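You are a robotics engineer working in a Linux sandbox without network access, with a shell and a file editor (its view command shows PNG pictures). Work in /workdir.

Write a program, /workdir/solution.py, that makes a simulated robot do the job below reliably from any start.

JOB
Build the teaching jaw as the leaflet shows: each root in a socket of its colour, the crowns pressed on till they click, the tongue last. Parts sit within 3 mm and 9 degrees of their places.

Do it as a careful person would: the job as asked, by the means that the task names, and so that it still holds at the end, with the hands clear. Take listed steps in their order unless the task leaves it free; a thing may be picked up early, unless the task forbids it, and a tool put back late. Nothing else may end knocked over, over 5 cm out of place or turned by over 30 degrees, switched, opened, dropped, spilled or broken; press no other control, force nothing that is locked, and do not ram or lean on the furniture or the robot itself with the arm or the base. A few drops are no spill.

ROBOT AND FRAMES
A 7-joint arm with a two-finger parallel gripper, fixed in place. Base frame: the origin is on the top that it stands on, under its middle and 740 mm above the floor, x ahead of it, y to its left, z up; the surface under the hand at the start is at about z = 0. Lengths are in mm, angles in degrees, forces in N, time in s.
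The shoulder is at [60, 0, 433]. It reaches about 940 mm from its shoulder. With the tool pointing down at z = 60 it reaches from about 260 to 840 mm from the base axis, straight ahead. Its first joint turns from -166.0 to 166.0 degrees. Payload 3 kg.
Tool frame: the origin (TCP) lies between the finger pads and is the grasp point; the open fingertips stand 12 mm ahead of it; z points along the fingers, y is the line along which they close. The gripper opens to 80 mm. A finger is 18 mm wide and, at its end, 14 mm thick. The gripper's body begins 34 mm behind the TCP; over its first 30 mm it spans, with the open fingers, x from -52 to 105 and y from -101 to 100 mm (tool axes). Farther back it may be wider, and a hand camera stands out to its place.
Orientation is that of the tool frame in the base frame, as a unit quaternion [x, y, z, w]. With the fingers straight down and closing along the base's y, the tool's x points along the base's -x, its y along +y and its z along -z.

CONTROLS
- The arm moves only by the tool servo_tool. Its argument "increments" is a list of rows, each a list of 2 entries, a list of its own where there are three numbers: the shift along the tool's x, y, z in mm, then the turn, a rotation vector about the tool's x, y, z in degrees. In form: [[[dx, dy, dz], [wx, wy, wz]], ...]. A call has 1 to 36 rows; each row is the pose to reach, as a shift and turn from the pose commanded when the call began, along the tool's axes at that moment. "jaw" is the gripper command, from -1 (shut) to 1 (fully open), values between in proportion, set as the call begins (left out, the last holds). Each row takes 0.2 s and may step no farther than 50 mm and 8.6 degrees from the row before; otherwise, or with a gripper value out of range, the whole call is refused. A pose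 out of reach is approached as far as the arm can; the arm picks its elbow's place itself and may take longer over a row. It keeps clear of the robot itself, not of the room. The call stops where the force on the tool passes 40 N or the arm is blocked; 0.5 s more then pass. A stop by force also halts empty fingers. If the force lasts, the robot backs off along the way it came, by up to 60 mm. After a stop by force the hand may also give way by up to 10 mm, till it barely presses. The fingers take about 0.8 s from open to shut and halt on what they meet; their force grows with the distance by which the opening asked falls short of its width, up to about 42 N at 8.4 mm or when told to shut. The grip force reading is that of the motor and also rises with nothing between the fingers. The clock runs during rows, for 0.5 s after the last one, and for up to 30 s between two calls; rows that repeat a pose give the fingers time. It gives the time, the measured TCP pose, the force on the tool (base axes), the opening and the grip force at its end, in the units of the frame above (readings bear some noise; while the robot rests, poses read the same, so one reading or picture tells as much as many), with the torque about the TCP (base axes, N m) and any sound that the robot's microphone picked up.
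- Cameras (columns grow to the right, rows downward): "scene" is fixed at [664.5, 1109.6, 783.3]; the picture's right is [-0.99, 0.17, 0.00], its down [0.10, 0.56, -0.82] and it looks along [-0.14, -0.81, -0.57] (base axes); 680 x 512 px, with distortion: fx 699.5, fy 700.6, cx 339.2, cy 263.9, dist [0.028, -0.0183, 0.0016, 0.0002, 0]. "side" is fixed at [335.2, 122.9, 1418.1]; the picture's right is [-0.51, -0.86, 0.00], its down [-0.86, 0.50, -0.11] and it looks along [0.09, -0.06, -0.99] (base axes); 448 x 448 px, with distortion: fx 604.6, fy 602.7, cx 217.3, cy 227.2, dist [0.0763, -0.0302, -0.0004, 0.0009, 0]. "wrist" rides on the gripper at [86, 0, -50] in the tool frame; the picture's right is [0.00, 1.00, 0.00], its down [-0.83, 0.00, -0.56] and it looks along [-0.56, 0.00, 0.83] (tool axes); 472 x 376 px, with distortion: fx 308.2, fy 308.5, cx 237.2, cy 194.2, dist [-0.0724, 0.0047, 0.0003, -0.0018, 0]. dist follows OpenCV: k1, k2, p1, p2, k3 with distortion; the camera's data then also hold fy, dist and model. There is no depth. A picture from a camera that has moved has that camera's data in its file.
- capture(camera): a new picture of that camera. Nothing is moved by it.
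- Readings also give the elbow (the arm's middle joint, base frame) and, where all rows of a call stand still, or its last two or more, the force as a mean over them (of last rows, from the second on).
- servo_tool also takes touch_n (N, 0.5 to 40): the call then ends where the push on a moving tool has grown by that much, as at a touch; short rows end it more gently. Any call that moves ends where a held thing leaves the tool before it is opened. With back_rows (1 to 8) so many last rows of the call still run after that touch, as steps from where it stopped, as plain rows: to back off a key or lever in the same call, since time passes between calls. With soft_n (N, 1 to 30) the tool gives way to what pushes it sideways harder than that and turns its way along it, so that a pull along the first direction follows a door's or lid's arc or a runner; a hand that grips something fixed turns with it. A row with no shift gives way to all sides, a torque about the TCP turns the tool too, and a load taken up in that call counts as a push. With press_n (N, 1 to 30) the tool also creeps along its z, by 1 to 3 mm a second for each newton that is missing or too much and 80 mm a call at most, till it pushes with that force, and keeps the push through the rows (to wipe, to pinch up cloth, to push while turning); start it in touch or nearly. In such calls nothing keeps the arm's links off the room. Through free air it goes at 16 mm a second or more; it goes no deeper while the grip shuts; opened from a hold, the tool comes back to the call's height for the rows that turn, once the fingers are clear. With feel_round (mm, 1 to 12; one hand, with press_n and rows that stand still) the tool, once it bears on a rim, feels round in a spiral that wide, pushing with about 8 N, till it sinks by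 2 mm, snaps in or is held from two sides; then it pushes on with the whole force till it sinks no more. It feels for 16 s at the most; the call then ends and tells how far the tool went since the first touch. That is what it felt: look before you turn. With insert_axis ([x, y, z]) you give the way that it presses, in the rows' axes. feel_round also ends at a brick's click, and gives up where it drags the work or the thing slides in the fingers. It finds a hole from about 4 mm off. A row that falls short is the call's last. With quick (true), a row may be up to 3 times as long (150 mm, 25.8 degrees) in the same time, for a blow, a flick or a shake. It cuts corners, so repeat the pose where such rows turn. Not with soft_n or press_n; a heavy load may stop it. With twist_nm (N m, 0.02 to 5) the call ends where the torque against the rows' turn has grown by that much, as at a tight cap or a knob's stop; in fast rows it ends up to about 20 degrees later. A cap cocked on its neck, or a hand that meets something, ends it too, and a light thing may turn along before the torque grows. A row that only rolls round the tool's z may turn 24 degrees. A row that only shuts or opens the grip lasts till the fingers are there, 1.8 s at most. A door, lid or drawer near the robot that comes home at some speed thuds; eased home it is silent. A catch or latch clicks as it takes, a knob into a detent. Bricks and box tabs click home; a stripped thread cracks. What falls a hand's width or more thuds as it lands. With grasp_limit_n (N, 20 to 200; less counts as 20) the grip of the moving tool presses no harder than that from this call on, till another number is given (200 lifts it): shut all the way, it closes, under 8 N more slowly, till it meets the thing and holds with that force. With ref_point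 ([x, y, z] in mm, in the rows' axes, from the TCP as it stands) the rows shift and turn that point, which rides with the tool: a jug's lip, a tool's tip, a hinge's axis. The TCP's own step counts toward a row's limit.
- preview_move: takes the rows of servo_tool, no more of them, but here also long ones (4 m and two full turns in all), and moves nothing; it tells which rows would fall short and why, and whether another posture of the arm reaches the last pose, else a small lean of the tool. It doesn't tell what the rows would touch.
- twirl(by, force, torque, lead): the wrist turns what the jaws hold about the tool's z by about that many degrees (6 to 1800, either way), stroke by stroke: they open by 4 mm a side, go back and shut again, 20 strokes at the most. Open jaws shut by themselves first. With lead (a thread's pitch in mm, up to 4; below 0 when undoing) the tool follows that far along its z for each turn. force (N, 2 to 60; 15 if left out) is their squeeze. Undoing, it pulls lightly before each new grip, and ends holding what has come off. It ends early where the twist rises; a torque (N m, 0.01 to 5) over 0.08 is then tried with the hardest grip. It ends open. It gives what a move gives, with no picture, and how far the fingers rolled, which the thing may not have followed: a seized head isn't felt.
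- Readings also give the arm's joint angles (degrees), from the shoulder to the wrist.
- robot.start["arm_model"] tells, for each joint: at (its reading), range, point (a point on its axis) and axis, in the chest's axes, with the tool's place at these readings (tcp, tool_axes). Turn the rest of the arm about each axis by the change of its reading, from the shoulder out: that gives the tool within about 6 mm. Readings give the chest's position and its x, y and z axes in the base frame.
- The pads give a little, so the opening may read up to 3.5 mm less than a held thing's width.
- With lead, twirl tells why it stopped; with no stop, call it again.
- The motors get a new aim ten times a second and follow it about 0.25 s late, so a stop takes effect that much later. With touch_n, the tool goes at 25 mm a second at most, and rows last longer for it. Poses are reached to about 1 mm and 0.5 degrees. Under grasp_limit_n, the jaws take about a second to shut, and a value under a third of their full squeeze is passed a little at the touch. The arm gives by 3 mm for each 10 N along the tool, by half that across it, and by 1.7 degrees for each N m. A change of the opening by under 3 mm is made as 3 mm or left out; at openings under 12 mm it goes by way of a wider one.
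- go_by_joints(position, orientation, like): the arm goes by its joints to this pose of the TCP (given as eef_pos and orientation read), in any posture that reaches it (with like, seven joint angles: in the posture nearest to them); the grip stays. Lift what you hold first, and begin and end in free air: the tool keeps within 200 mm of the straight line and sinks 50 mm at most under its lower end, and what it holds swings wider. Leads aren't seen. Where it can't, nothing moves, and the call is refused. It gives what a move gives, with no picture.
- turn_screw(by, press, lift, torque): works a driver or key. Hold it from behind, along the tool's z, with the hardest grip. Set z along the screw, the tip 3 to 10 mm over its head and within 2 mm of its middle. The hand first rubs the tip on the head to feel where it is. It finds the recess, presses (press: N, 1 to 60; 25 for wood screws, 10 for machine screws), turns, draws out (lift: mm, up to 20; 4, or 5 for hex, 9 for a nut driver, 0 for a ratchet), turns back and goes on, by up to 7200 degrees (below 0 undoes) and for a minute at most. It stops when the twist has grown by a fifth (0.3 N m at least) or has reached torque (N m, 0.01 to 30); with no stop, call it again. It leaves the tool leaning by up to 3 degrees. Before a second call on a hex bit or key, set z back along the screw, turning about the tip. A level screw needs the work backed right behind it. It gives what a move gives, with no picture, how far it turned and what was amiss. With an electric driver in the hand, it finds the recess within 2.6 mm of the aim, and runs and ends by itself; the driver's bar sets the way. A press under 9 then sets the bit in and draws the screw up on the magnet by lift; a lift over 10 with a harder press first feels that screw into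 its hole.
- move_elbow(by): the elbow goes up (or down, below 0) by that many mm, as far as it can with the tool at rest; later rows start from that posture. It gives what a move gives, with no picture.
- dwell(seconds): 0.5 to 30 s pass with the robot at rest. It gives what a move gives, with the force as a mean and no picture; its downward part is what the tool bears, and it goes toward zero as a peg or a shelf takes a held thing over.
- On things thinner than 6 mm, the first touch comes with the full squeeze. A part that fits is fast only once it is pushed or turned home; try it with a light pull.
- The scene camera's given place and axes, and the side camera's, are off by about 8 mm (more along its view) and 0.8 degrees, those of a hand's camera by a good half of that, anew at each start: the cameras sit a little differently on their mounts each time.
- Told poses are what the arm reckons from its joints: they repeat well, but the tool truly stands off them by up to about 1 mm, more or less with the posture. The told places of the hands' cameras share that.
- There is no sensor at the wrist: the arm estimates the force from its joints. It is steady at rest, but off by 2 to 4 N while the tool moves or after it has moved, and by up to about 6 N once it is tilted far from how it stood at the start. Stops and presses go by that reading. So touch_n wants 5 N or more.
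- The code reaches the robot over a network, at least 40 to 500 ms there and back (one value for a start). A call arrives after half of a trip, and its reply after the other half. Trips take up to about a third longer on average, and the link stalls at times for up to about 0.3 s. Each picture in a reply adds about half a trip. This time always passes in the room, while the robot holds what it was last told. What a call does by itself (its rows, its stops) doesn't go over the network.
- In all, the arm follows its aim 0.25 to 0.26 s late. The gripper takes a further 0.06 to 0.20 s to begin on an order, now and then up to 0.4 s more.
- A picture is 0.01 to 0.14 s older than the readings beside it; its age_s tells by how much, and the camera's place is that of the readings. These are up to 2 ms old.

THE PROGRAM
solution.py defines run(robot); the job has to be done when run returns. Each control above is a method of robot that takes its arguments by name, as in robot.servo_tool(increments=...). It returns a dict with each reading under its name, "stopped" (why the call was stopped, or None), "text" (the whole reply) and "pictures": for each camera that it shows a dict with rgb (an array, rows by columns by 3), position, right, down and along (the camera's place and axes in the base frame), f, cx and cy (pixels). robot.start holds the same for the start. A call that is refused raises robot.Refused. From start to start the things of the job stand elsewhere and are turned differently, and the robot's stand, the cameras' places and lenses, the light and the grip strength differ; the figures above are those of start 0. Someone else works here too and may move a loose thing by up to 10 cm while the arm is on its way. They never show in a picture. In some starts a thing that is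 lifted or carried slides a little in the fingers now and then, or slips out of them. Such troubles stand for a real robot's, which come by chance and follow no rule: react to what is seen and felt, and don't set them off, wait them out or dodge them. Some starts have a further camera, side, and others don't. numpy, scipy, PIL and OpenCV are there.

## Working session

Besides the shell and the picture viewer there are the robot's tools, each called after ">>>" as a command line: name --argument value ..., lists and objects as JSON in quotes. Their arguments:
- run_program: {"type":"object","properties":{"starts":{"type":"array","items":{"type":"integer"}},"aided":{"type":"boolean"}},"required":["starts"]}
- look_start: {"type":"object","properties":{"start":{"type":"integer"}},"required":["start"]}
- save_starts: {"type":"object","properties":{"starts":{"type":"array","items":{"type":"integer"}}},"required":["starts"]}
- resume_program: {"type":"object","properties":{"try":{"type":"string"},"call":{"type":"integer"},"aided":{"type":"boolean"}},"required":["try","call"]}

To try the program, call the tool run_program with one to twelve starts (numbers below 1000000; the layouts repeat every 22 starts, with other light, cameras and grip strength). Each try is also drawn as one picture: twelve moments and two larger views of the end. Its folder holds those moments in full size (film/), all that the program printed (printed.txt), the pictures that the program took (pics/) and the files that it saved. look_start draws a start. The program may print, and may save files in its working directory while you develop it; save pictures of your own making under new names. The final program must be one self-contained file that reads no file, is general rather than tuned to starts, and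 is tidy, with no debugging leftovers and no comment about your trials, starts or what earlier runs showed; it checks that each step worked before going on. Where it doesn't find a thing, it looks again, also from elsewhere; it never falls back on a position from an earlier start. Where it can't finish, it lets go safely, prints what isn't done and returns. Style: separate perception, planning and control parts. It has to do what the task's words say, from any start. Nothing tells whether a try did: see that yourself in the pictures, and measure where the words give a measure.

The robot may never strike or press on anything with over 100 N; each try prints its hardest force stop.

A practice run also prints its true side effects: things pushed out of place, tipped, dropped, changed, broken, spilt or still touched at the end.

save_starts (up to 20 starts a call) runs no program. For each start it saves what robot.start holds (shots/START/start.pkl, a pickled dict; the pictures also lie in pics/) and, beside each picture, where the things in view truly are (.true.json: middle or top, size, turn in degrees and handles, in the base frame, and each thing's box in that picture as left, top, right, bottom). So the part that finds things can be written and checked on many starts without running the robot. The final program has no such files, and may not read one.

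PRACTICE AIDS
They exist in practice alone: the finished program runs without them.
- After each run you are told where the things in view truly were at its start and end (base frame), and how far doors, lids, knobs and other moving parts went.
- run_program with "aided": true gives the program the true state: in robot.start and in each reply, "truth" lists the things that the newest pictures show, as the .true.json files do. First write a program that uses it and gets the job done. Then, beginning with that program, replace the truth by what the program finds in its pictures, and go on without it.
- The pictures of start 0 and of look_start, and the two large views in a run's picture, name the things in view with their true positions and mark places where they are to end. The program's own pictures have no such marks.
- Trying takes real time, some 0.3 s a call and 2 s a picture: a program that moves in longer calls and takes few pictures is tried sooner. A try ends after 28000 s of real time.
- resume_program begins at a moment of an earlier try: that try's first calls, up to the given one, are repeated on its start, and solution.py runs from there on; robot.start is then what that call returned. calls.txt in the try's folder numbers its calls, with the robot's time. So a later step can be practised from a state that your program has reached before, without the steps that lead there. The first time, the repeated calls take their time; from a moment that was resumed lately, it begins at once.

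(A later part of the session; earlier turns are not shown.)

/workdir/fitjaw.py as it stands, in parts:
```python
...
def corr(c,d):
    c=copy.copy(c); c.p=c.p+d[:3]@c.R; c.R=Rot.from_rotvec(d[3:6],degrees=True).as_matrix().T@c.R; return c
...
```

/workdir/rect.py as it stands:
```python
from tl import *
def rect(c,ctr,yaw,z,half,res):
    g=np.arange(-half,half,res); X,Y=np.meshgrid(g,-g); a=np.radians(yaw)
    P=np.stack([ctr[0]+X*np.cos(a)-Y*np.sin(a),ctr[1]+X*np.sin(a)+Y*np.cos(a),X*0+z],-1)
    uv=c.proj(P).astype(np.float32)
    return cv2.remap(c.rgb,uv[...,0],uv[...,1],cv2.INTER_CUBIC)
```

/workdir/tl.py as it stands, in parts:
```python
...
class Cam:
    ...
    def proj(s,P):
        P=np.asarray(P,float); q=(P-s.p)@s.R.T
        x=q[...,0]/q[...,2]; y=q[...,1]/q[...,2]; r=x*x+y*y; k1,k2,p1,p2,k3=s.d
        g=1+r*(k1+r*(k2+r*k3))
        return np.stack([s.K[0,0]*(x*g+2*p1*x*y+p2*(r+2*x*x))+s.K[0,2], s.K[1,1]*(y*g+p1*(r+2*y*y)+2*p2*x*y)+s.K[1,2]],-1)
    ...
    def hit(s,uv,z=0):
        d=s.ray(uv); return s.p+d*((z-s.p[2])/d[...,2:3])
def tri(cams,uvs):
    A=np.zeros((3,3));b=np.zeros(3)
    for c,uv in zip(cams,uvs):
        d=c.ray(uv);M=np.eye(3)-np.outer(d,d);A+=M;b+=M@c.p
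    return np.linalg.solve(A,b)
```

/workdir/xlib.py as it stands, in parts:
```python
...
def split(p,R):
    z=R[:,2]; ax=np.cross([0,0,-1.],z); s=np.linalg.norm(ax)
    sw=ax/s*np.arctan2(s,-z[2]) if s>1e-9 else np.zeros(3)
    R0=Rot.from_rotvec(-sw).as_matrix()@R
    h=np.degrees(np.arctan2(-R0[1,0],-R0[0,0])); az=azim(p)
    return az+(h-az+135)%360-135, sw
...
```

View /workdir/v/a.png

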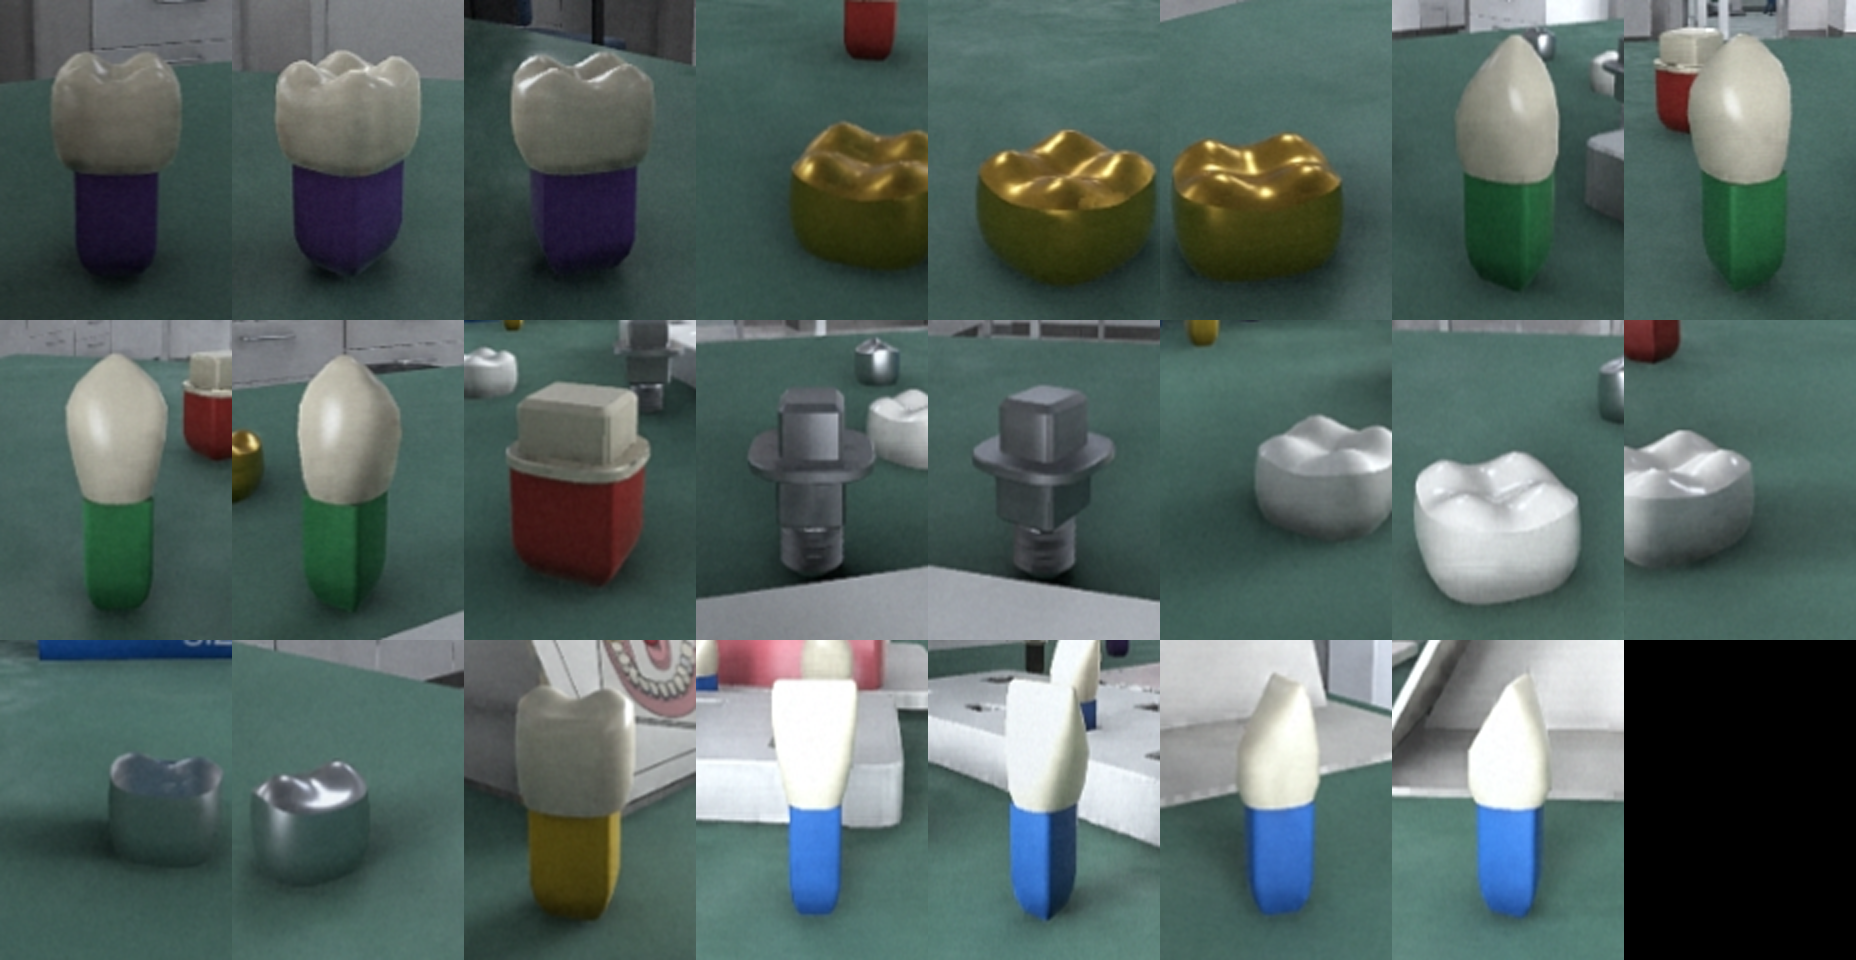

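View /workdir/v/b.png

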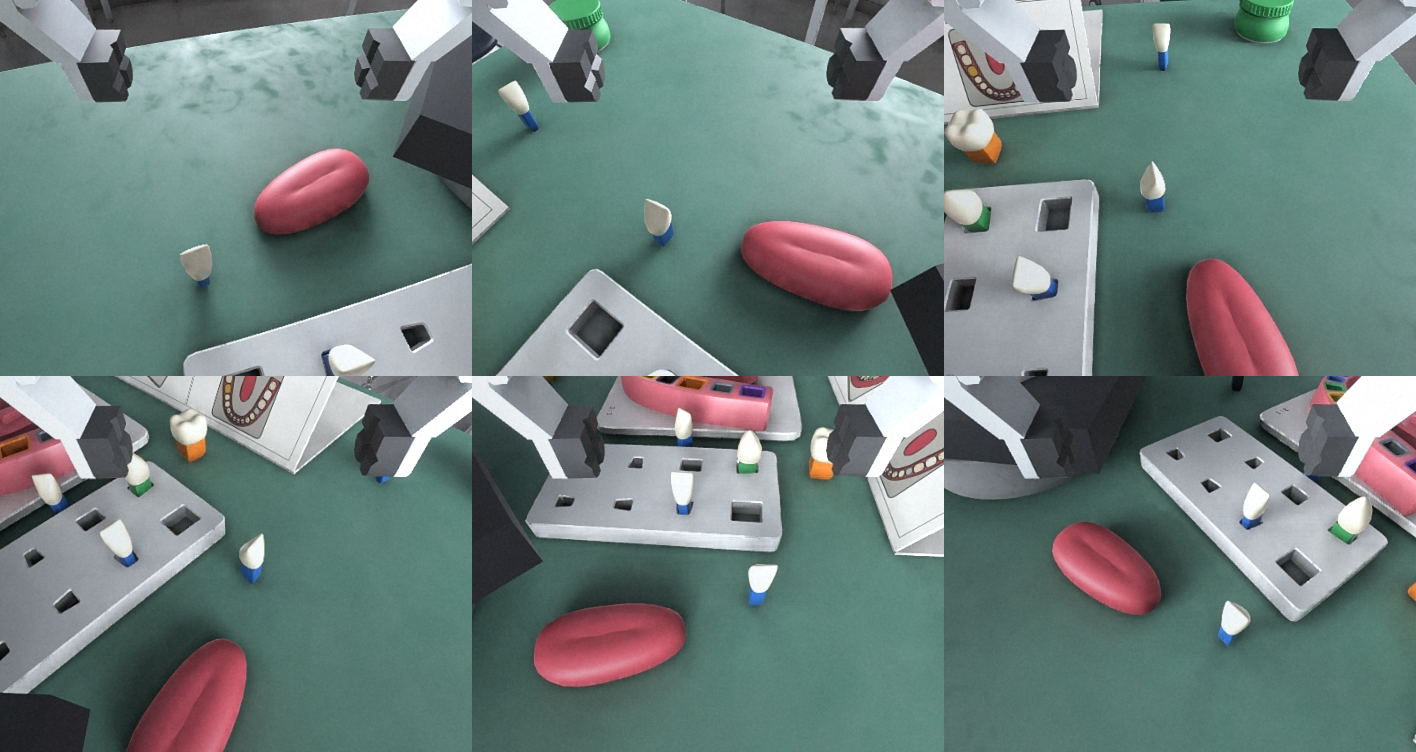

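```bash
cd /workdir; mkdir -p src; cat > core0.py <<'E'
import numpy as np, cv2
from scipy.spatial.transform import Rotation as Rot
from scipy.ndimage import gaussian_filter1d
def loft(rings,power=2,taper=0,x=0,m=32):
    t=(np.arange(m)+.5)*2*np.pi/m
    rings=np.array(rings,float)
    out=[]
    for r in rings:
        z,a,b=r[:3]; y=r[3] if len(r)>3 else 0; n=r[4] if len(r)>4 else power
        u=np.sign(np.cos(t))*abs(np.cos(t))**(2/n); v=np.sign(np.sin(t))*abs(np.sin(t))**(2/n)
        out.append(np.c_[x+u*(a-taper*v*b),y+v*b,np.full(m,z)])
    return np.vstack(out)
def features(rgb):
    g=np.log(cv2.GaussianBlur(rgb.astype(np.float32),(0,0),.5)+25)
    return np.dstack([g.mean(2),2*(g[...,0]-g[...,1]),2*(g[...,2]-g[...,1])]).astype(np.float32)
def outline(pieces,mats,cam,camz,step=2.5):
    """pieces: world vertices; returns (piece,i,j,t,normal)"""
    uv=[cam.proj(V) for V in pieces]; H=[]
    for q in uv:
        h=cv2.convexHull(q.astype(np.float32),returnPoints=False)[:,0]
        e=np.roll(q[h],-1,0)-q[h]; L=np.hypot(*e.T)+1e-9; n=np.c_[e[:,1],-e[:,0]]/L[:,None]
        H.append((h,e,L,n,(n*q[h]).sum(1)))
    out=[]
    for k,(h,e,L,n,_) in enumerate(H):
        c=np.cumsum(L); s=np.arange(step/2,c[-1],step); i=np.searchsorted(c,s); t=1-(c[i]-s)/L[i]
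        p=uv[k][h[i]]+e[i]*t[:,None]; ok=np.ones(len(p),bool)
        for j,(_,_,_,nj,dj) in enumerate(H):
            if j!=k and (mats[j]==mats[k] or camz[j]<camz[k]):
                d=((p+n[i]*.7)@nj.T-dj).max(1); ok&=d>(0.3 if mats[j]==mats[k] else 1.2)
        out.append((h[i][ok],np.roll(h,-1)[i][ok],t[ok],n[i][ok],p[ok]))
    return out
def search(F,p,n,sig):
    r=max(3,2.5*sig)+2; t=np.arange(-r,r+.01,.5); q=(p[:,None]+t[None,:,None]*n[:,None]).astype(np.float32)
    f=cv2.remap(F,q[...,0],q[...,1],cv2.INTER_LINEAR,borderMode=cv2.BORDER_REPLICATE)
    g=np.linalg.norm(gaussian_filter1d(f,1.3,axis=1,order=1,mode='nearest'),axis=2)*2
    s=g/(g+.1); w=s*s*np.exp(-t*t/(2*(1.5*sig)**2))
    pk=np.zeros_like(w,bool); pk[:,1:-1]=(g[:,1:-1]>=g[:,:-2])&(g[:,1:-1]>g[:,2:])
    k=np.clip((w*pk).argmax(1),1,len(t)-2); i=np.arange(len(k))
    a,b,c=g[i,k-1],g[i,k],g[i,k+1]; d=t[k]+.5*np.clip((a-c)/(2*(a-2*b+c)-1e-9),-.5,.5)
    return d,s[i,k]*pk[i,k]
E
cat > fitshape.py <<'E'
from core0 import *
from tl import Cam,pickle
from fitjaw import corr
from scipy.optimize import least_squares
import sys,json
he=pickle.load(open('jawfit.pkl','rb'))['he']
S=pickle.load(open('runs/006_start0/shots.pkl','rb'))+pickle.load(open('runs/007_start0/shots.pkl','rb'))
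def root(P,top=23): 
    a,b=P['root'][:2]; i0,i1,zl=P['lead']; t=P.get('taper',[0])[0]
    return loft([(0,a-i0,b-i0),(zl*.35,a-i1,b-i1),(zl,a,b),(top,a,b)],14,t)
def cusps(P,n):
    x,y,z0,z1,a,b=P['cusp']
    return [loft([(z0,a,b,sy*y*.9),((z0+z1*3)/4,a*.52,b*.52,sy*y),(z1,a*.18,b*.18,sy*y+(0))],2,0,sx*x,12)+[0,0,sy*P.get('cuspd',[0])[0]] for sx in ((-1,1) if n==4 else (0,)) for sy in (-1,1)]
def tooth(P,n):
    Z=P['_z']; y=P.get('y',np.zeros(len(Z))); pw=P['n'] if len(P['n'])>1 else [P['n'][0]]*len(Z)
    Z=np.array(Z,float); Z[0]=P['neck'][0]; Z[-1]=P['top'][0]
    cr=loft(list(zip(Z,P['a'],P['b'],y,pw)),2,P.get('ct',[0])[0])
    return [root(P,Z[0]),cr]+(cusps(P,n) if n else []),['root','iv']+['iv']*n
def stump(P,imp=False):
    z0,z1,a,b,n=P['collar']; pa,pb,pz,ch=P['peg']
    col=loft([(z0,a,b),(z1,a,b)],n); peg=loft([(z1,pa,pb),(pz-ch*1.5,pa,pb),(pz,pa-ch,pb-ch)],14)
    if imp:
        r,r0,zb=P['screw']; a,b=P['root']
        return [loft([(0,r0,r0),(2,r,r),(zb,r,r)],2,m=16),loft([(zb,a,b),(z0,a,b)],14),col,peg],['m']*4
    return [root(P,z0),col,peg],['root','iv','iv']
def crown(P,n,two):
    Z=np.array(P['_z'],float); Z[-1]=P['top'][0]; r=list(zip(Z,P['a'],P['b']))
    if two: return [loft(r,P['n'][0]),loft(r[-1:],P['n'][0])+[0,0,.01]]+cusps(P,n),['side','top']+['top']*n
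    return [loft(r,P['n'][0])]+cusps(P,n),['top']*(n+1)
def tongue(P):
    t=(np.arange(40)+.5)*2*np.pi/40; V=[]
    for z,a,b,y in zip(P['_z'],P['a'],P['b'],P['y']):
        V.append(loft([(z,a,b,y)],P['n'][0],P['ct'][0]*a/b,m=40))
    V=np.vstack(V); V[:,2]*=P['top'][0]/P['_z'][-1]*(1+P['slope'][0]*V[:,1]/45)
    return [V],['t']
L=[2.3,.9,5.5]
M=dict(
incisor=(lambda P:tooth(P,0),dict(root=[5,6.8],lead=L,taper=[.13],neck=[23],top=[50],_z=[23,26,30,34,39,44,48,50],a=[5.6,6.4,7.2,7.8,8.3,8.6,8.6,8],b=[7.2,8,8.5,8.2,6.3,3.8,1.7,.6],y=[0,0,0,0,-.6,-1.3,-2,-2.3],n=[2.6]*8,ct=[0.]),[('incisor',(314,-40,0,94)),('incisor2',(249,-204,0,-38)),('incisor3',(360,-338,0,36))]),
canine=(lambda P:tooth(P,0),dict(root=[6.5,8.5],lead=L,taper=[.13],neck=[23],top=[53],_z=[23,26,30,35,40,44,48,51,53],a=[7,8.2,9.2,9.9,10,9,6.3,3.2,1],b=[8.7,9.7,10.4,10.5,9,7,4.6,2.5,1],y=[0,0,0,0,-.4,-.8,-1.2,-1.5,-1.7],n=[2.3]*9,ct=[0.]),[('canine',(476,341,0,-19))]),
premolar=(lambda P:tooth(P,2),dict(root=[7,9],lead=L,neck=[23],top=[45],_z=[23,26,31,36,41,45],a=[7.8,9.2,10.2,10.5,10.2,9.2],b=[9.8,11,11.8,12,11.7,10.6],n=[2.5],cusp=[0,6,44.5,49,6,4.5],cuspd=[0.]),[('premolar',(279,224,0,128)),('premolar2',(663,98,0,-106))]),
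molar=(lambda P:tooth(P,4),dict(root=[11.8,10],lead=L,neck=[23],top=[43],_z=[23,26,30,35,40,43],a=[12.6,14.4,15.6,16,15.4,14.4],b=[11.4,13.3,14.6,15,14.4,13.4],n=[3.2],cusp=[8,7.5,42.5,47,6,5.5],cuspd=[0.]),[('molar',(588,139,4,43))]),
wisdom=(lambda P:tooth(P,4),dict(root=[10,8.3],lead=L,neck=[23],top=[41],_z=[23,26,30,34,38,41],a=[11,12.7,13.7,14,13.6,12.6],b=[10,11.7,12.7,13,12.6,11.6],n=[3.2],cusp=[7,6.5,40.5,45,5.2,4.8],cuspd=[0.]),[('wisdom',(308,270,0,-69))]),
pstump=(stump,dict(root=[6.8,8.6],lead=L,collar=[23,25.5,9,10.5,2.6],peg=[5.5,7,39,1.2]),[('pstump',(234,135,0,180))]),
mstump=(stump,dict(root=[11.8,10],lead=L,collar=[23,25.5,14,13,3.4],peg=[10,8.5,39,1.2]),[('mstump',(555,426,0,6))]),
implant=(lambda P:stump(P,True),dict(root=[8.6,7],screw=[6.6,5.2,11],collar=[23,25.5,14,13,3.2],peg=[8,6,39,1.2]),[('implant',(590,306,0,26))]),
gold=(lambda P:crown(P,4,1),dict(top=[16],_z=[0,3,8,13,16],a=[14,15.3,16,15.8,15],b=[13,14.3,15,14.8,14],n=[3.2],cusp=[8,7.5,16,21,6,5.5]),[('gold',(425,412,0,None))]),
white=(lambda P:crown(P,4,0),dict(top=[16],_z=[0,3,8,13,16],a=[14,15.3,16,15.8,15],b=[13,14.3,15,14.8,14],n=[3.2],cusp=[8,7.5,16,21,6,5.5]),[('white',(682,320,0,None))]),
steel=(lambda P:crown(P,2,1),dict(top=[17],_z=[0,3,8,13,17],a=[9,10,10.5,10.3,9.6],b=[10.5,11.5,12,11.8,11],n=[2.5],cusp=[0,6,17,21,6,4.5]),[('steel',(768,368,0,None))]),
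tongue=(tongue,dict(top=[24],_z=[0,3,8,13,18,22,24],a=[19,22,23.5,22.5,19,13,7],b=[41,44,45,44,40,32,22],y=[0.]*7,n=[2.6],ct=[0.],slope=[0.]),[('tongue',(157,-140,0,None))]),
)
def place(V,q): return V@Rot.from_euler('z',q[3],degrees=True).as_matrix().T+q[:3]
def fit(name,views,poses,P,sigs,shape):
    build=M[name][0]; P0=M[name][1]; keys=[k for k in P if k[0]!='_'] if shape else []
    pv=np.zeros((len(views),3)); poses=np.array(poses,float)
    for sig in sigs:
        pcs,mats=build(P); obs=[]
        for (c,F,k),v in zip(views,pv):
            W=[place(V,poses[k])-v for V in pcs]; cz=[abs(V[:,2].mean()-c.p[2]) for V in W]
            ob=[]
            for i,j,t,n,p in outline(W,mats,c,cz):
                if len(p)==0: ob.append(None); continue
                d,w=search(F,p,n,sig); w=w*(p[:,1]<272)*(p[:,1]>3)*(p[:,0]<468); ob.append((i,j,t,n,p+n*d[:,None],w))
            obs.append(ob)
        def un(x):
            Q=dict(P); o=0
            for k in keys: Q[k]=x[o:o+len(P[k])]; o+=len(P[k])
            ps=poses.copy(); ps[:,[0,1,3]]=x[o:o+3*len(poses)].reshape(-1,3); o+=3*len(poses)
            return Q,ps,(x[o:].reshape(-1,3) if shape else pv)
        def res(x,full=True):
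            Q,ps,vv=un(x); pcs,_=build(Q); r=[]; Ws=[[place(V,q) for V in pcs] for q in ps]
            for (c,F,k),ob,v in zip(views,obs,vv):
                X=[];N=[];U=[];Wt=[]
                for V,o in zip(Ws[k],ob):
                    if o is None: continue
                    i,j,t,n,u,w=o; X.append(V[i]*(1-t[:,None])+V[j]*t[:,None]); N.append(n);U.append(u);Wt.append(w)
                r.append(((c.proj(np.vstack(X)-v)-np.vstack(U))*np.vstack(N)).sum(1)*np.concatenate(Wt))
            if shape and full:
                for k in keys:
                    d=Q[k]-np.array(P0[k]); r.append(d*(3 if k in('ct','slope','taper') else .25))
                    if k in 'aby' and len(d)>3 or k=='n' and len(d)>3: r.append(np.diff(d,2)*1.0)
                r.append(vv.ravel()*2)
            return np.concatenate(r)
        x0=np.concatenate([np.array(P[k],float) for k in keys]+[poses[:,[0,1,3]].ravel()]+([pv.ravel()] if shape else []))
        o=least_squares(res,x0,loss='soft_l1' if shape else 'cauchy',f_scale=sig*.3,max_nfev=4)
        P,poses,pv=un(o.x)
    sc=np.mean(np.concatenate([q[5] for ob in obs for q in ob if q is not None])*np.exp(-(res(o.x,False)/.5)**2/2))
    return P,poses,pv,sc
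def draw(name,views,P,poses,pv):
    pcs,mats=M[name][0](P); ims=[]
    for (c,F,k),v in zip(views,pv):
        W=[place(V,poses[k])-v for V in pcs]; cz=[abs(V[:,2].mean()-c.p[2]) for V in W]
        uv=c.proj(np.vstack(W)); m=(uv.max(0)+uv.min(0))/2; h=np.ptp(uv,axis=0).max()/2+6; z=120/h
        im=cv2.warpAffine(c.rgb[:,:,::-1],np.array([[z,0,120-m[0]*z],[0,z,120-m[1]*z]]),(240,240),flags=cv2.INTER_CUBIC)
        im=(255*(im/255)**.7).astype(np.uint8)
        for o in outline(W,mats,c,cz):
            for p in o[4]: cv2.circle(im,tuple(np.round((p-m)*z+120).astype(int)),0,(0,0,255),-1)
        ims.append(im[::-1,::-1])
    return ims
if __name__=='__main__':
  for name in sys.argv[1:]:
    build,P,inst=M[name]; views=[]; poses=[]
    for k,(nm,q) in enumerate(inst):
        vs=[]
        for s in S:
            if s['name']==nm: c=corr(Cam(s['pic']),he); vs.append((c,features(c.rgb),0))
        best=max((fit(name,vs,[(*q[:3],y)],P,[6,4,3,2,1.5,1],False) for y in ([q[3],q[3]+180] if q[3] is not None else range(0,180,30))),key=lambda r:r[3])
        print(name,nm,best[1].round(1),round(best[3],3))
        views+=[(c,F,k) for c,F,_ in vs]; poses.append(best[1][0])
    P,poses,pv,sc=fit(name,views,poses,P,[2.5,2,1.5,1.2,1,1],True)
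    P={k:np.round(v,2).tolist() for k,v in P.items()}
    print(name,round(sc,3),poses.round(1).tolist(),P,'pv',pv.std().round(2),flush=True)
    json.dump(dict(P=P,poses=poses.tolist()),open(f'shape_{name}.json','w'))
    ims=draw(name,views,P,poses,pv); ims=ims[:4]+ims[-4:]; ims+=[ims[0]*0]*(8-len(ims)); cv2.imwrite(f'v/sh_{name}.png',np.hstack(ims))
E
export OMP_NUM_THREADS=1 OPENBLAS_NUM_THREADS=1; (python3 fitshape.py incisor canine premolar molar wisdom pstump > /tmp/a.txt 2>&1 & python3 fitshape.py mstump implant gold white steel tongue > /tmp/b.txt 2>&1; wait); cat /tmp/a.txt /tmp/b.txt; python3 -c "
import cv2,numpy as np
cv2.imwrite('v/a.png',np.vstack([cv2.imread(f'v/sh_{n}.png') for n in 'incisor canine premolar molar wisdom pstump'.split()]))
cv2.imwrite('v/b.png',np.vstack([cv2.imread(f'v/sh_{n}.png') for n in 'mstump implant gold white steel tongue'.split()]))"
```

```text
incisor incisor [[313.7 -40.1   0.   92.5]] 0.437
incisor incisor2 [[ 249.8 -202.8    0.   -23.8]] 0.321
incisor incisor3 [[ 360.7 -337.7    0.    32.6]] 0.27
incisor 0.609 [[313.9, -40.2, 0.0, 93.9], [250.0, -202.7, 0.0, -35.7], [361.0, -337.8, 0.0, 36.0]] {'root': [4.68, 6.11], 'lead': [1.88, 1.0, 7.1], 'taper': [0.14], 'neck': [24.72], 'top': [49.71], '_z': [23, 26, 30, 34, 39, 44, 48, 50], 'a': [5.57, 6.4, 7.14, 7.72, 8.29, 8.53, 8.33, 7.55], 'b': [7.12, 8.03, 8.65, 8.45, 6.79, 4.25, 1.92, 0.85], 'y': [-0.01, 0.02, 0.02, 0.12, -0.56, -1.34, -1.89, -1.75], 'n': [2.41, 2.34, 2.36, 2.45, 2.6, 2.73, 2.67, 2.63], 'ct': [-0.01]} pv 0.22
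canine canine [[476.2 341.    0.  -26.1]] 0.344
canine 0.532 [[476.1, 341.0, 0.0, -23.6]] {'root': [6.18, 7.7], 'lead': [2.41, 1.26, 6.1], 'taper': [0.21], 'neck': [24.9], 'top': [52.27], '_z': [23, 26, 30, 35, 40, 44, 48, 51, 53], 'a': [7.59, 7.91, 8.61, 9.73, 10.19, 9.24, 6.56, 3.01, 0.65], 'b': [9.58, 9.97, 10.59, 10.38, 8.82, 7.0, 4.6, 2.46, 1.07], 'y': [0.03, 0.04, 0.07, 0.17, -0.25, -0.77, -1.24, -1.63, -1.78], 'n': [2.46, 2.3, 2.39, 2.35, 2.45, 2.46, 2.33, 2.28, 2.28], 'ct': [-0.01]} pv 0.2
premolar premolar [[279.2 223.3   0.  128.8]] 0.391
premolar premolar2 [[ 663.7   95.     0.  -101.4]] 0.36
premolar 0.614 [[279.3, 223.4, 0.0, 128.1], [663.8, 93.9, 0.0, -106.2]] {'root': [7.04, 8.51], 'lead': [1.84, 0.9, 6.76], 'neck': [23.96], 'top': [44.0], '_z': [23, 26, 31, 36, 41, 45], 'a': [9.14, 9.88, 10.47, 10.64, 10.4, 9.48], 'b': [10.55, 11.29, 11.96, 12.15, 12.09, 11.85], 'n': [2.38], 'cusp': [0.0, 7.03, 43.9, 48.22, 6.73, 5.39], 'cuspd': [-0.06]} pv 0.56
molar molar [[587.9 138.8   4.  222.4]] 0.33
molar 0.499 [[588.0, 138.9, 4.0, 222.9]] {'root': [11.12, 8.91], 'lead': [4.54, 4.61, 9.08], 'neck': [23.0], 'top': [42.15], '_z': [23, 26, 30, 35, 40, 43], 'a': [12.93, 14.87, 15.6, 15.84, 15.56, 15.22], 'b': [11.73, 13.94, 14.7, 14.88, 14.61, 14.2], 'n': [3.13], 'cusp': [7.78, 7.54, 43.03, 46.08, 6.62, 6.18], 'cuspd': [-0.04]} pv 0.22
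wisdom wisdom [[308.4 269.9   0.  110.9]] 0.33
wisdom 0.656 [[308.5, 269.9, 0.0, 110.7]] {'root': [9.56, 8.05], 'lead': [2.98, 1.42, 6.86], 'neck': [24.41], 'top': [40.07], '_z': [23, 26, 30, 34, 38, 41], 'a': [12.22, 12.97, 13.85, 13.91, 13.7, 13.34], 'b': [11.4, 12.02, 12.89, 13.0, 12.74, 12.42], 'n': [3.07], 'cusp': [6.62, 6.48, 41.08, 44.08, 6.0, 5.78], 'cuspd': [0.01]} pv 0.29
pstump pstump [[234.9 134.3   0.  359.8]] 0.337
pstump 0.619 [[235.1, 134.2, 0.0, 360.2]] {'root': [6.55, 8.02], 'lead': [2.67, 1.23, 6.65], 'collar': [25.4, 27.03, 9.19, 10.51, 2.43], 'peg': [5.65, 6.89, 39.13, 1.33]} pv 0.09
mstump mstump [[555.2 425.9   0.  186.3]] 0.24
mstump 0.691 [[555.3, 425.8, 0.0, 185.3]] {'root': [11.41, 9.77], 'lead': [2.7, 1.73, 5.96], 'collar': [24.3, 26.65, 13.8, 12.94, 2.98], 'peg': [9.93, 8.97, 37.69, 1.04]} pv 0.25
implant implant [[590.  306.1   0.  206.7]] 0.311
implant 0.572 [[589.7, 306.2, 0.0, 206.1]] {'root': [8.98, 6.19], 'screw': [6.7, 5.69, 15.73], 'collar': [26.05, 27.37, 13.71, 12.71, 2.93], 'peg': [7.72, 6.24, 38.64, 1.34]} pv 0.29
gold gold [[424.2 412.8   0.  149.2]] 0.203
gold 0.216 [[424.7, 412.8, 0.0, 145.5]] {'top': [15.5], '_z': [0, 3, 8, 13, 16], 'a': [11.82, 12.91, 13.18, 13.29, 12.41], 'b': [13.18, 14.11, 14.43, 14.24, 13.5], 'n': [7.85], 'cusp': [5.51, 9.23, 14.67, 18.2, 8.93, 3.63]} pv 0.55
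white white [[677.7 319.7   0.   48.2]] 0.18
white 0.226 [[677.2, 319.2, 0.0, 54.0]] {'top': [14.46], '_z': [0, 3, 8, 13, 16], 'a': [14.17, 14.62, 15.47, 15.74, 15.47], 'b': [12.77, 13.87, 14.33, 13.85, 12.6], 'n': [12.74], 'cusp': [7.86, 4.69, 14.56, 19.58, 7.76, 10.57]} pv 0.52
steel steel [[766.5 366.2   0.  125.2]] 0.2
steel 0.239 [[766.1, 365.4, 0.0, 129.6]] {'top': [15.48], '_z': [0, 3, 8, 13, 17], 'a': [9.28, 10.18, 10.69, 10.38, 9.36], 'b': [10.01, 10.98, 13.38, 12.0, 10.21], 'n': [22.88], 'cusp': [0.0, 3.45, 18.44, 19.37, 3.25, 5.7]} pv 0.4
tongue tongue [[ 149.  -145.7    0.   105.3]] 0.185
tongue 0.204 [[150.1, -146.6, 0.0, 107.6]] {'top': [21.27], '_z': [0, 3, 8, 13, 18, 22, 24], 'a': [17.92, 21.19, 23.01, 22.46, 19.06, 13.13, 7.19], 'b': [40.91, 43.91, 44.91, 43.88, 39.82, 31.8, 21.79], 'y': [1.13, 0.84, 0.5, -0.22, -0.59, -0.81, -0.98], 'n': [2.85], 'ct': [-0.07], 'slope': [0.34]} pv 0.13
```

View /workdir/v/a.png

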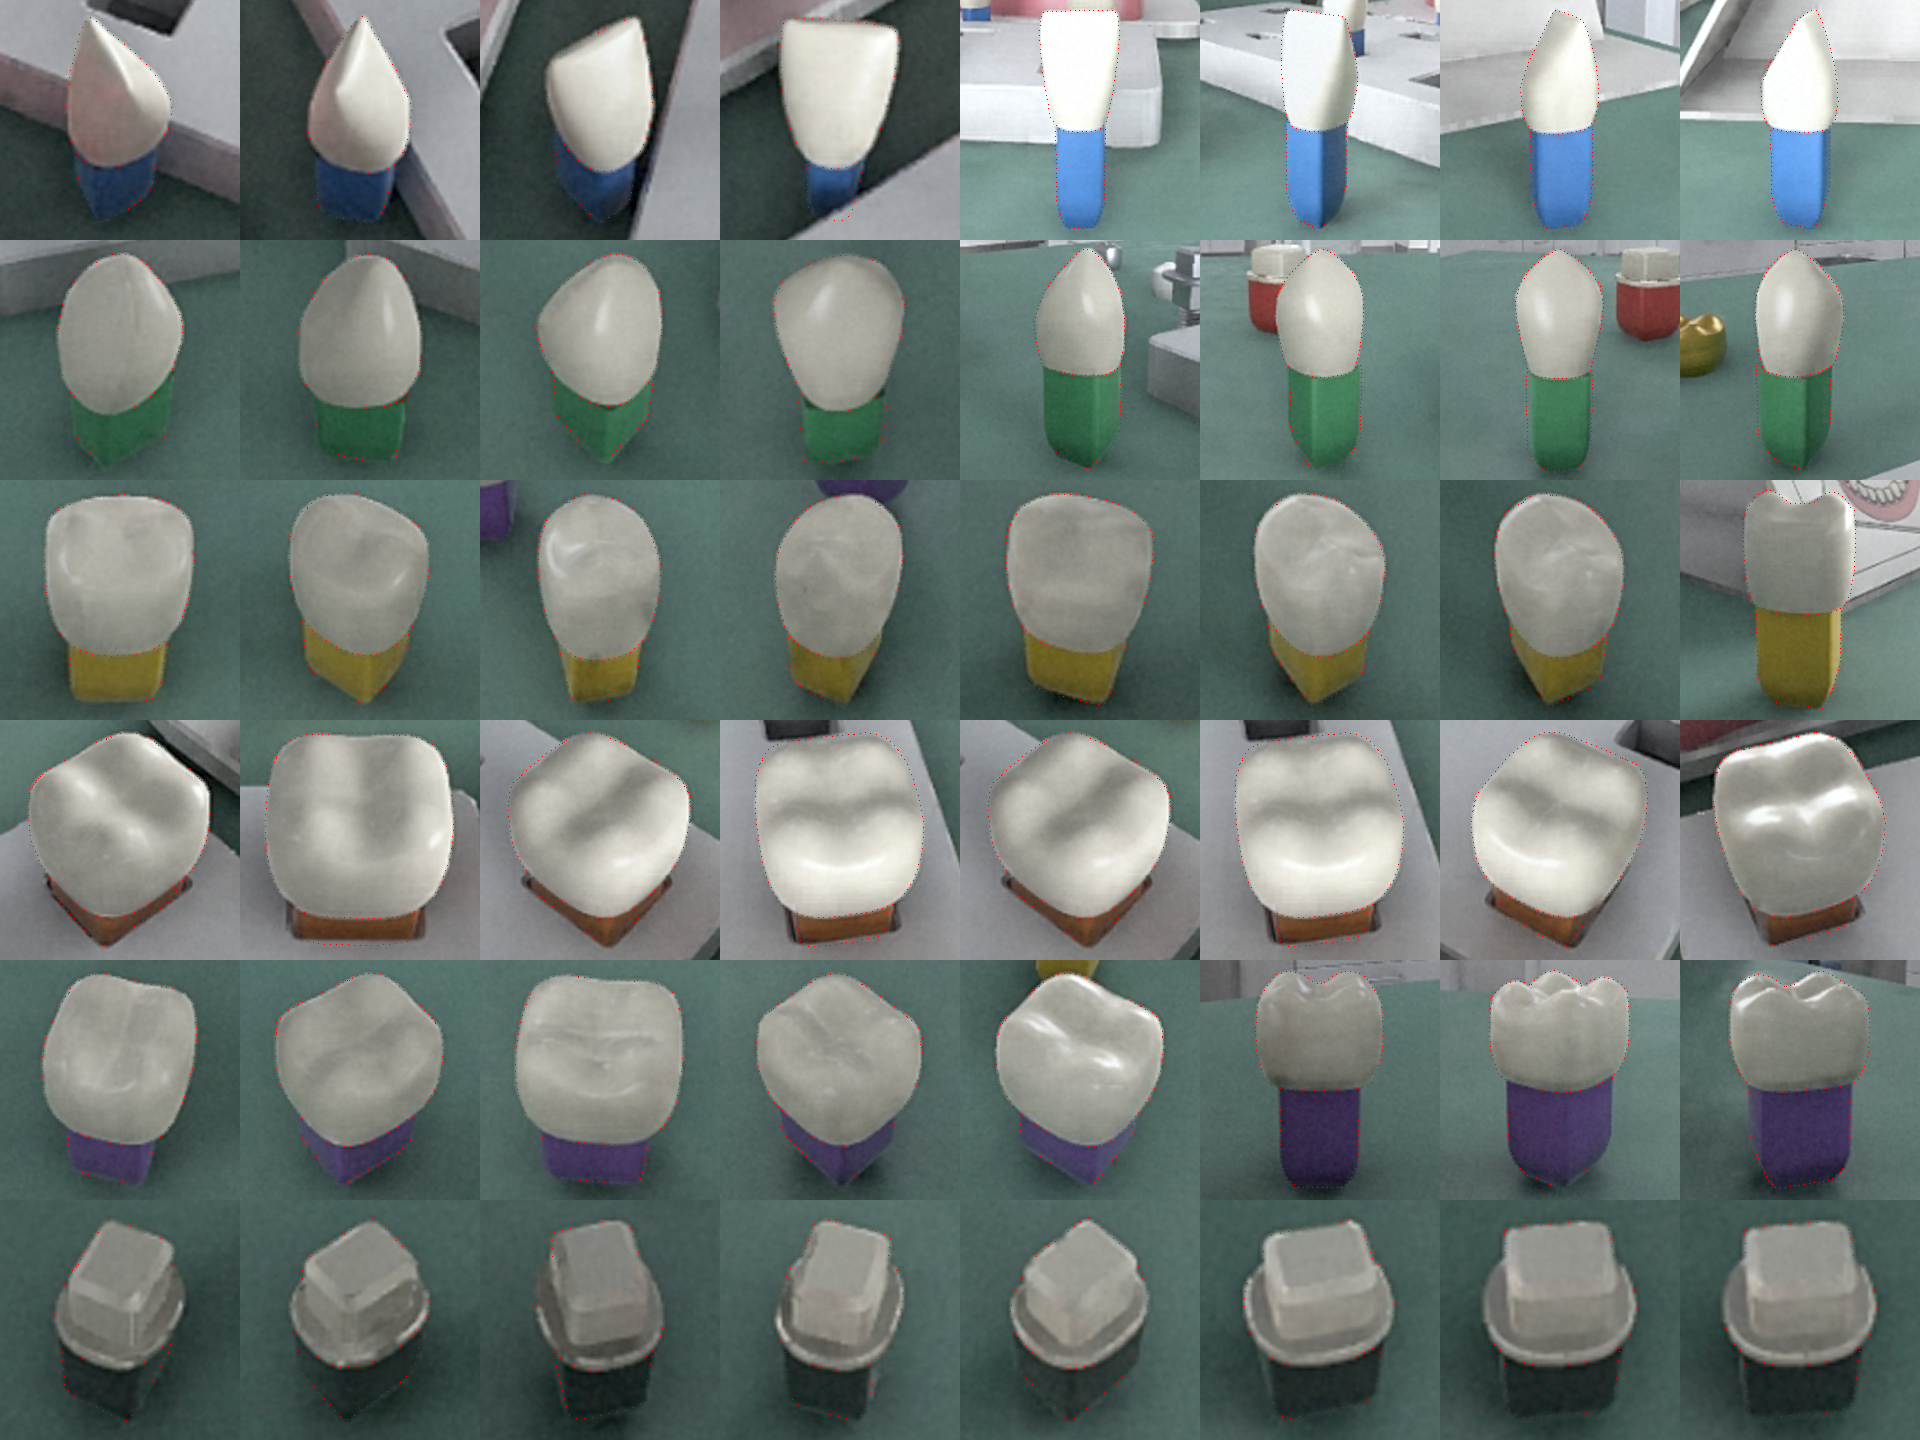

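View /workdir/v/b.png

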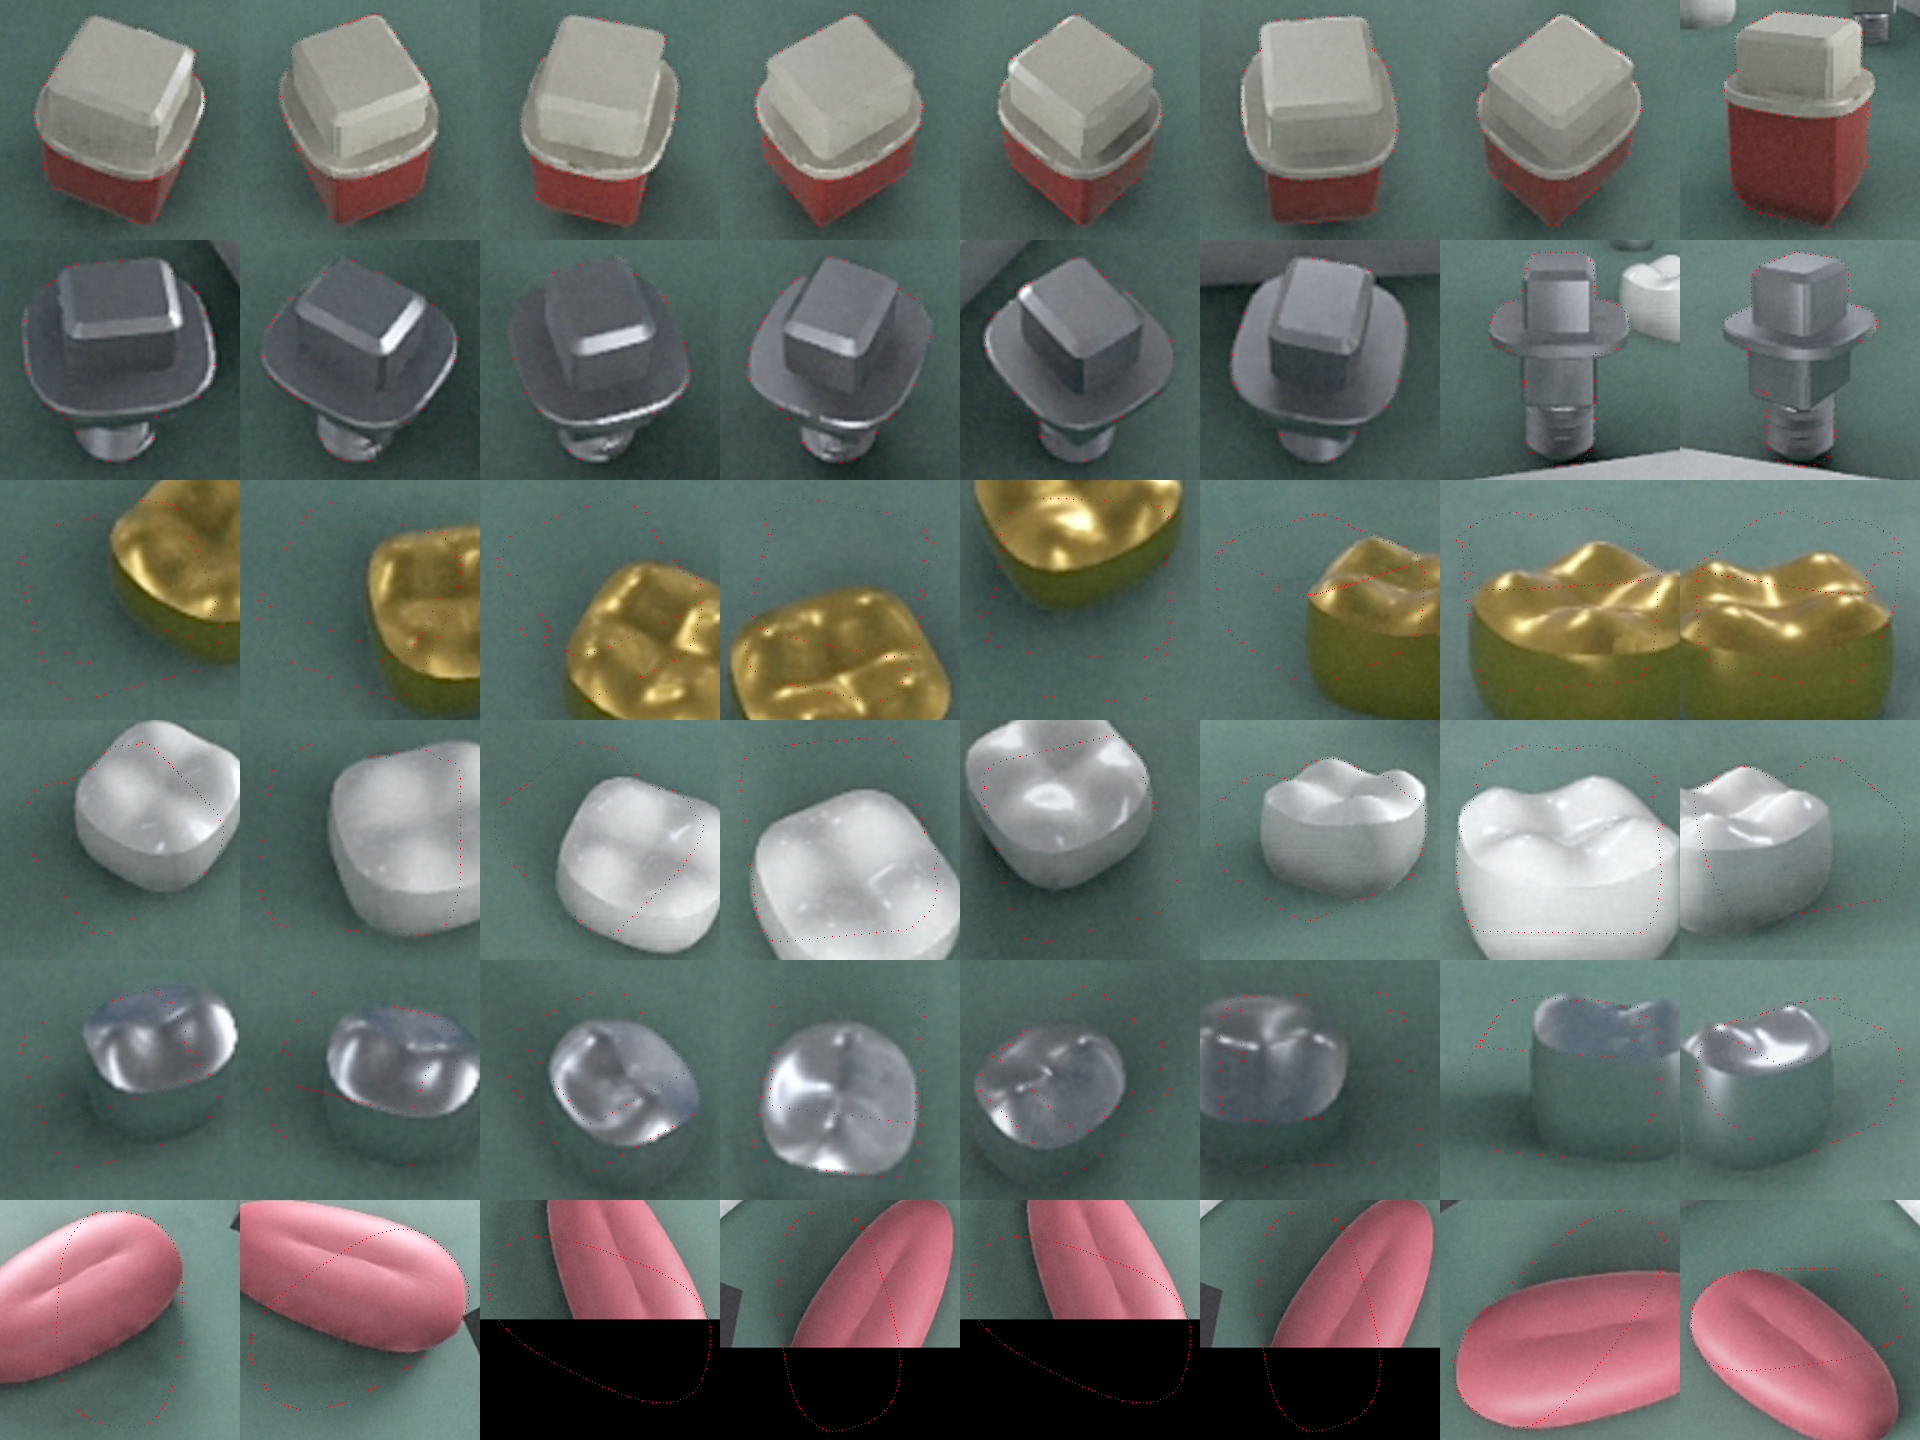

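```bash
cd /workdir; export OMP_NUM_THREADS=1 OPENBLAS_NUM_THREADS=1; python3 -c "
from fitshape import *
from tl import tri
for n in ['gold','white','steel','tongue']:
    cs=[];us=[]
    for s in S:
        if s['name']!=n or s['pos'][2]<76: continue
        c=corr(Cam(s['pic']),he); f=features(c.rgb); m=(f[...,1]>-0.25).astype(np.uint8) if n!='tongue' else (f[...,1]>0.7).astype(np.uint8)
        k,l,st,ce=cv2.connectedComponentsWithStats(m); p=c.proj(M[n][2][0][1][:3])
        i=min([i for i in range(1,k) if st[i,4]>400],key=lambda i:np.hypot(*(ce[i]-p)))
        if st[i,1]==0: continue
        cs.append(c);us.append(ce[i])
    print(n,tri(cs,us).round(1))
    if n=='tongue':
        print(cs[0].hit((471-258,375-222),12),cs[0].hit((471-368,375-165),12))
"
```

```text
gold [417.2 397.1   9.4]
white [671.6 309.5   8. ]
steel [760.4 361.   14.3]
tongue [ 150.1 -164.1    1.8]
[ 198.38194109 -189.21199194   12.        ] [ 110.33260586 -135.30506085   12.        ]
```

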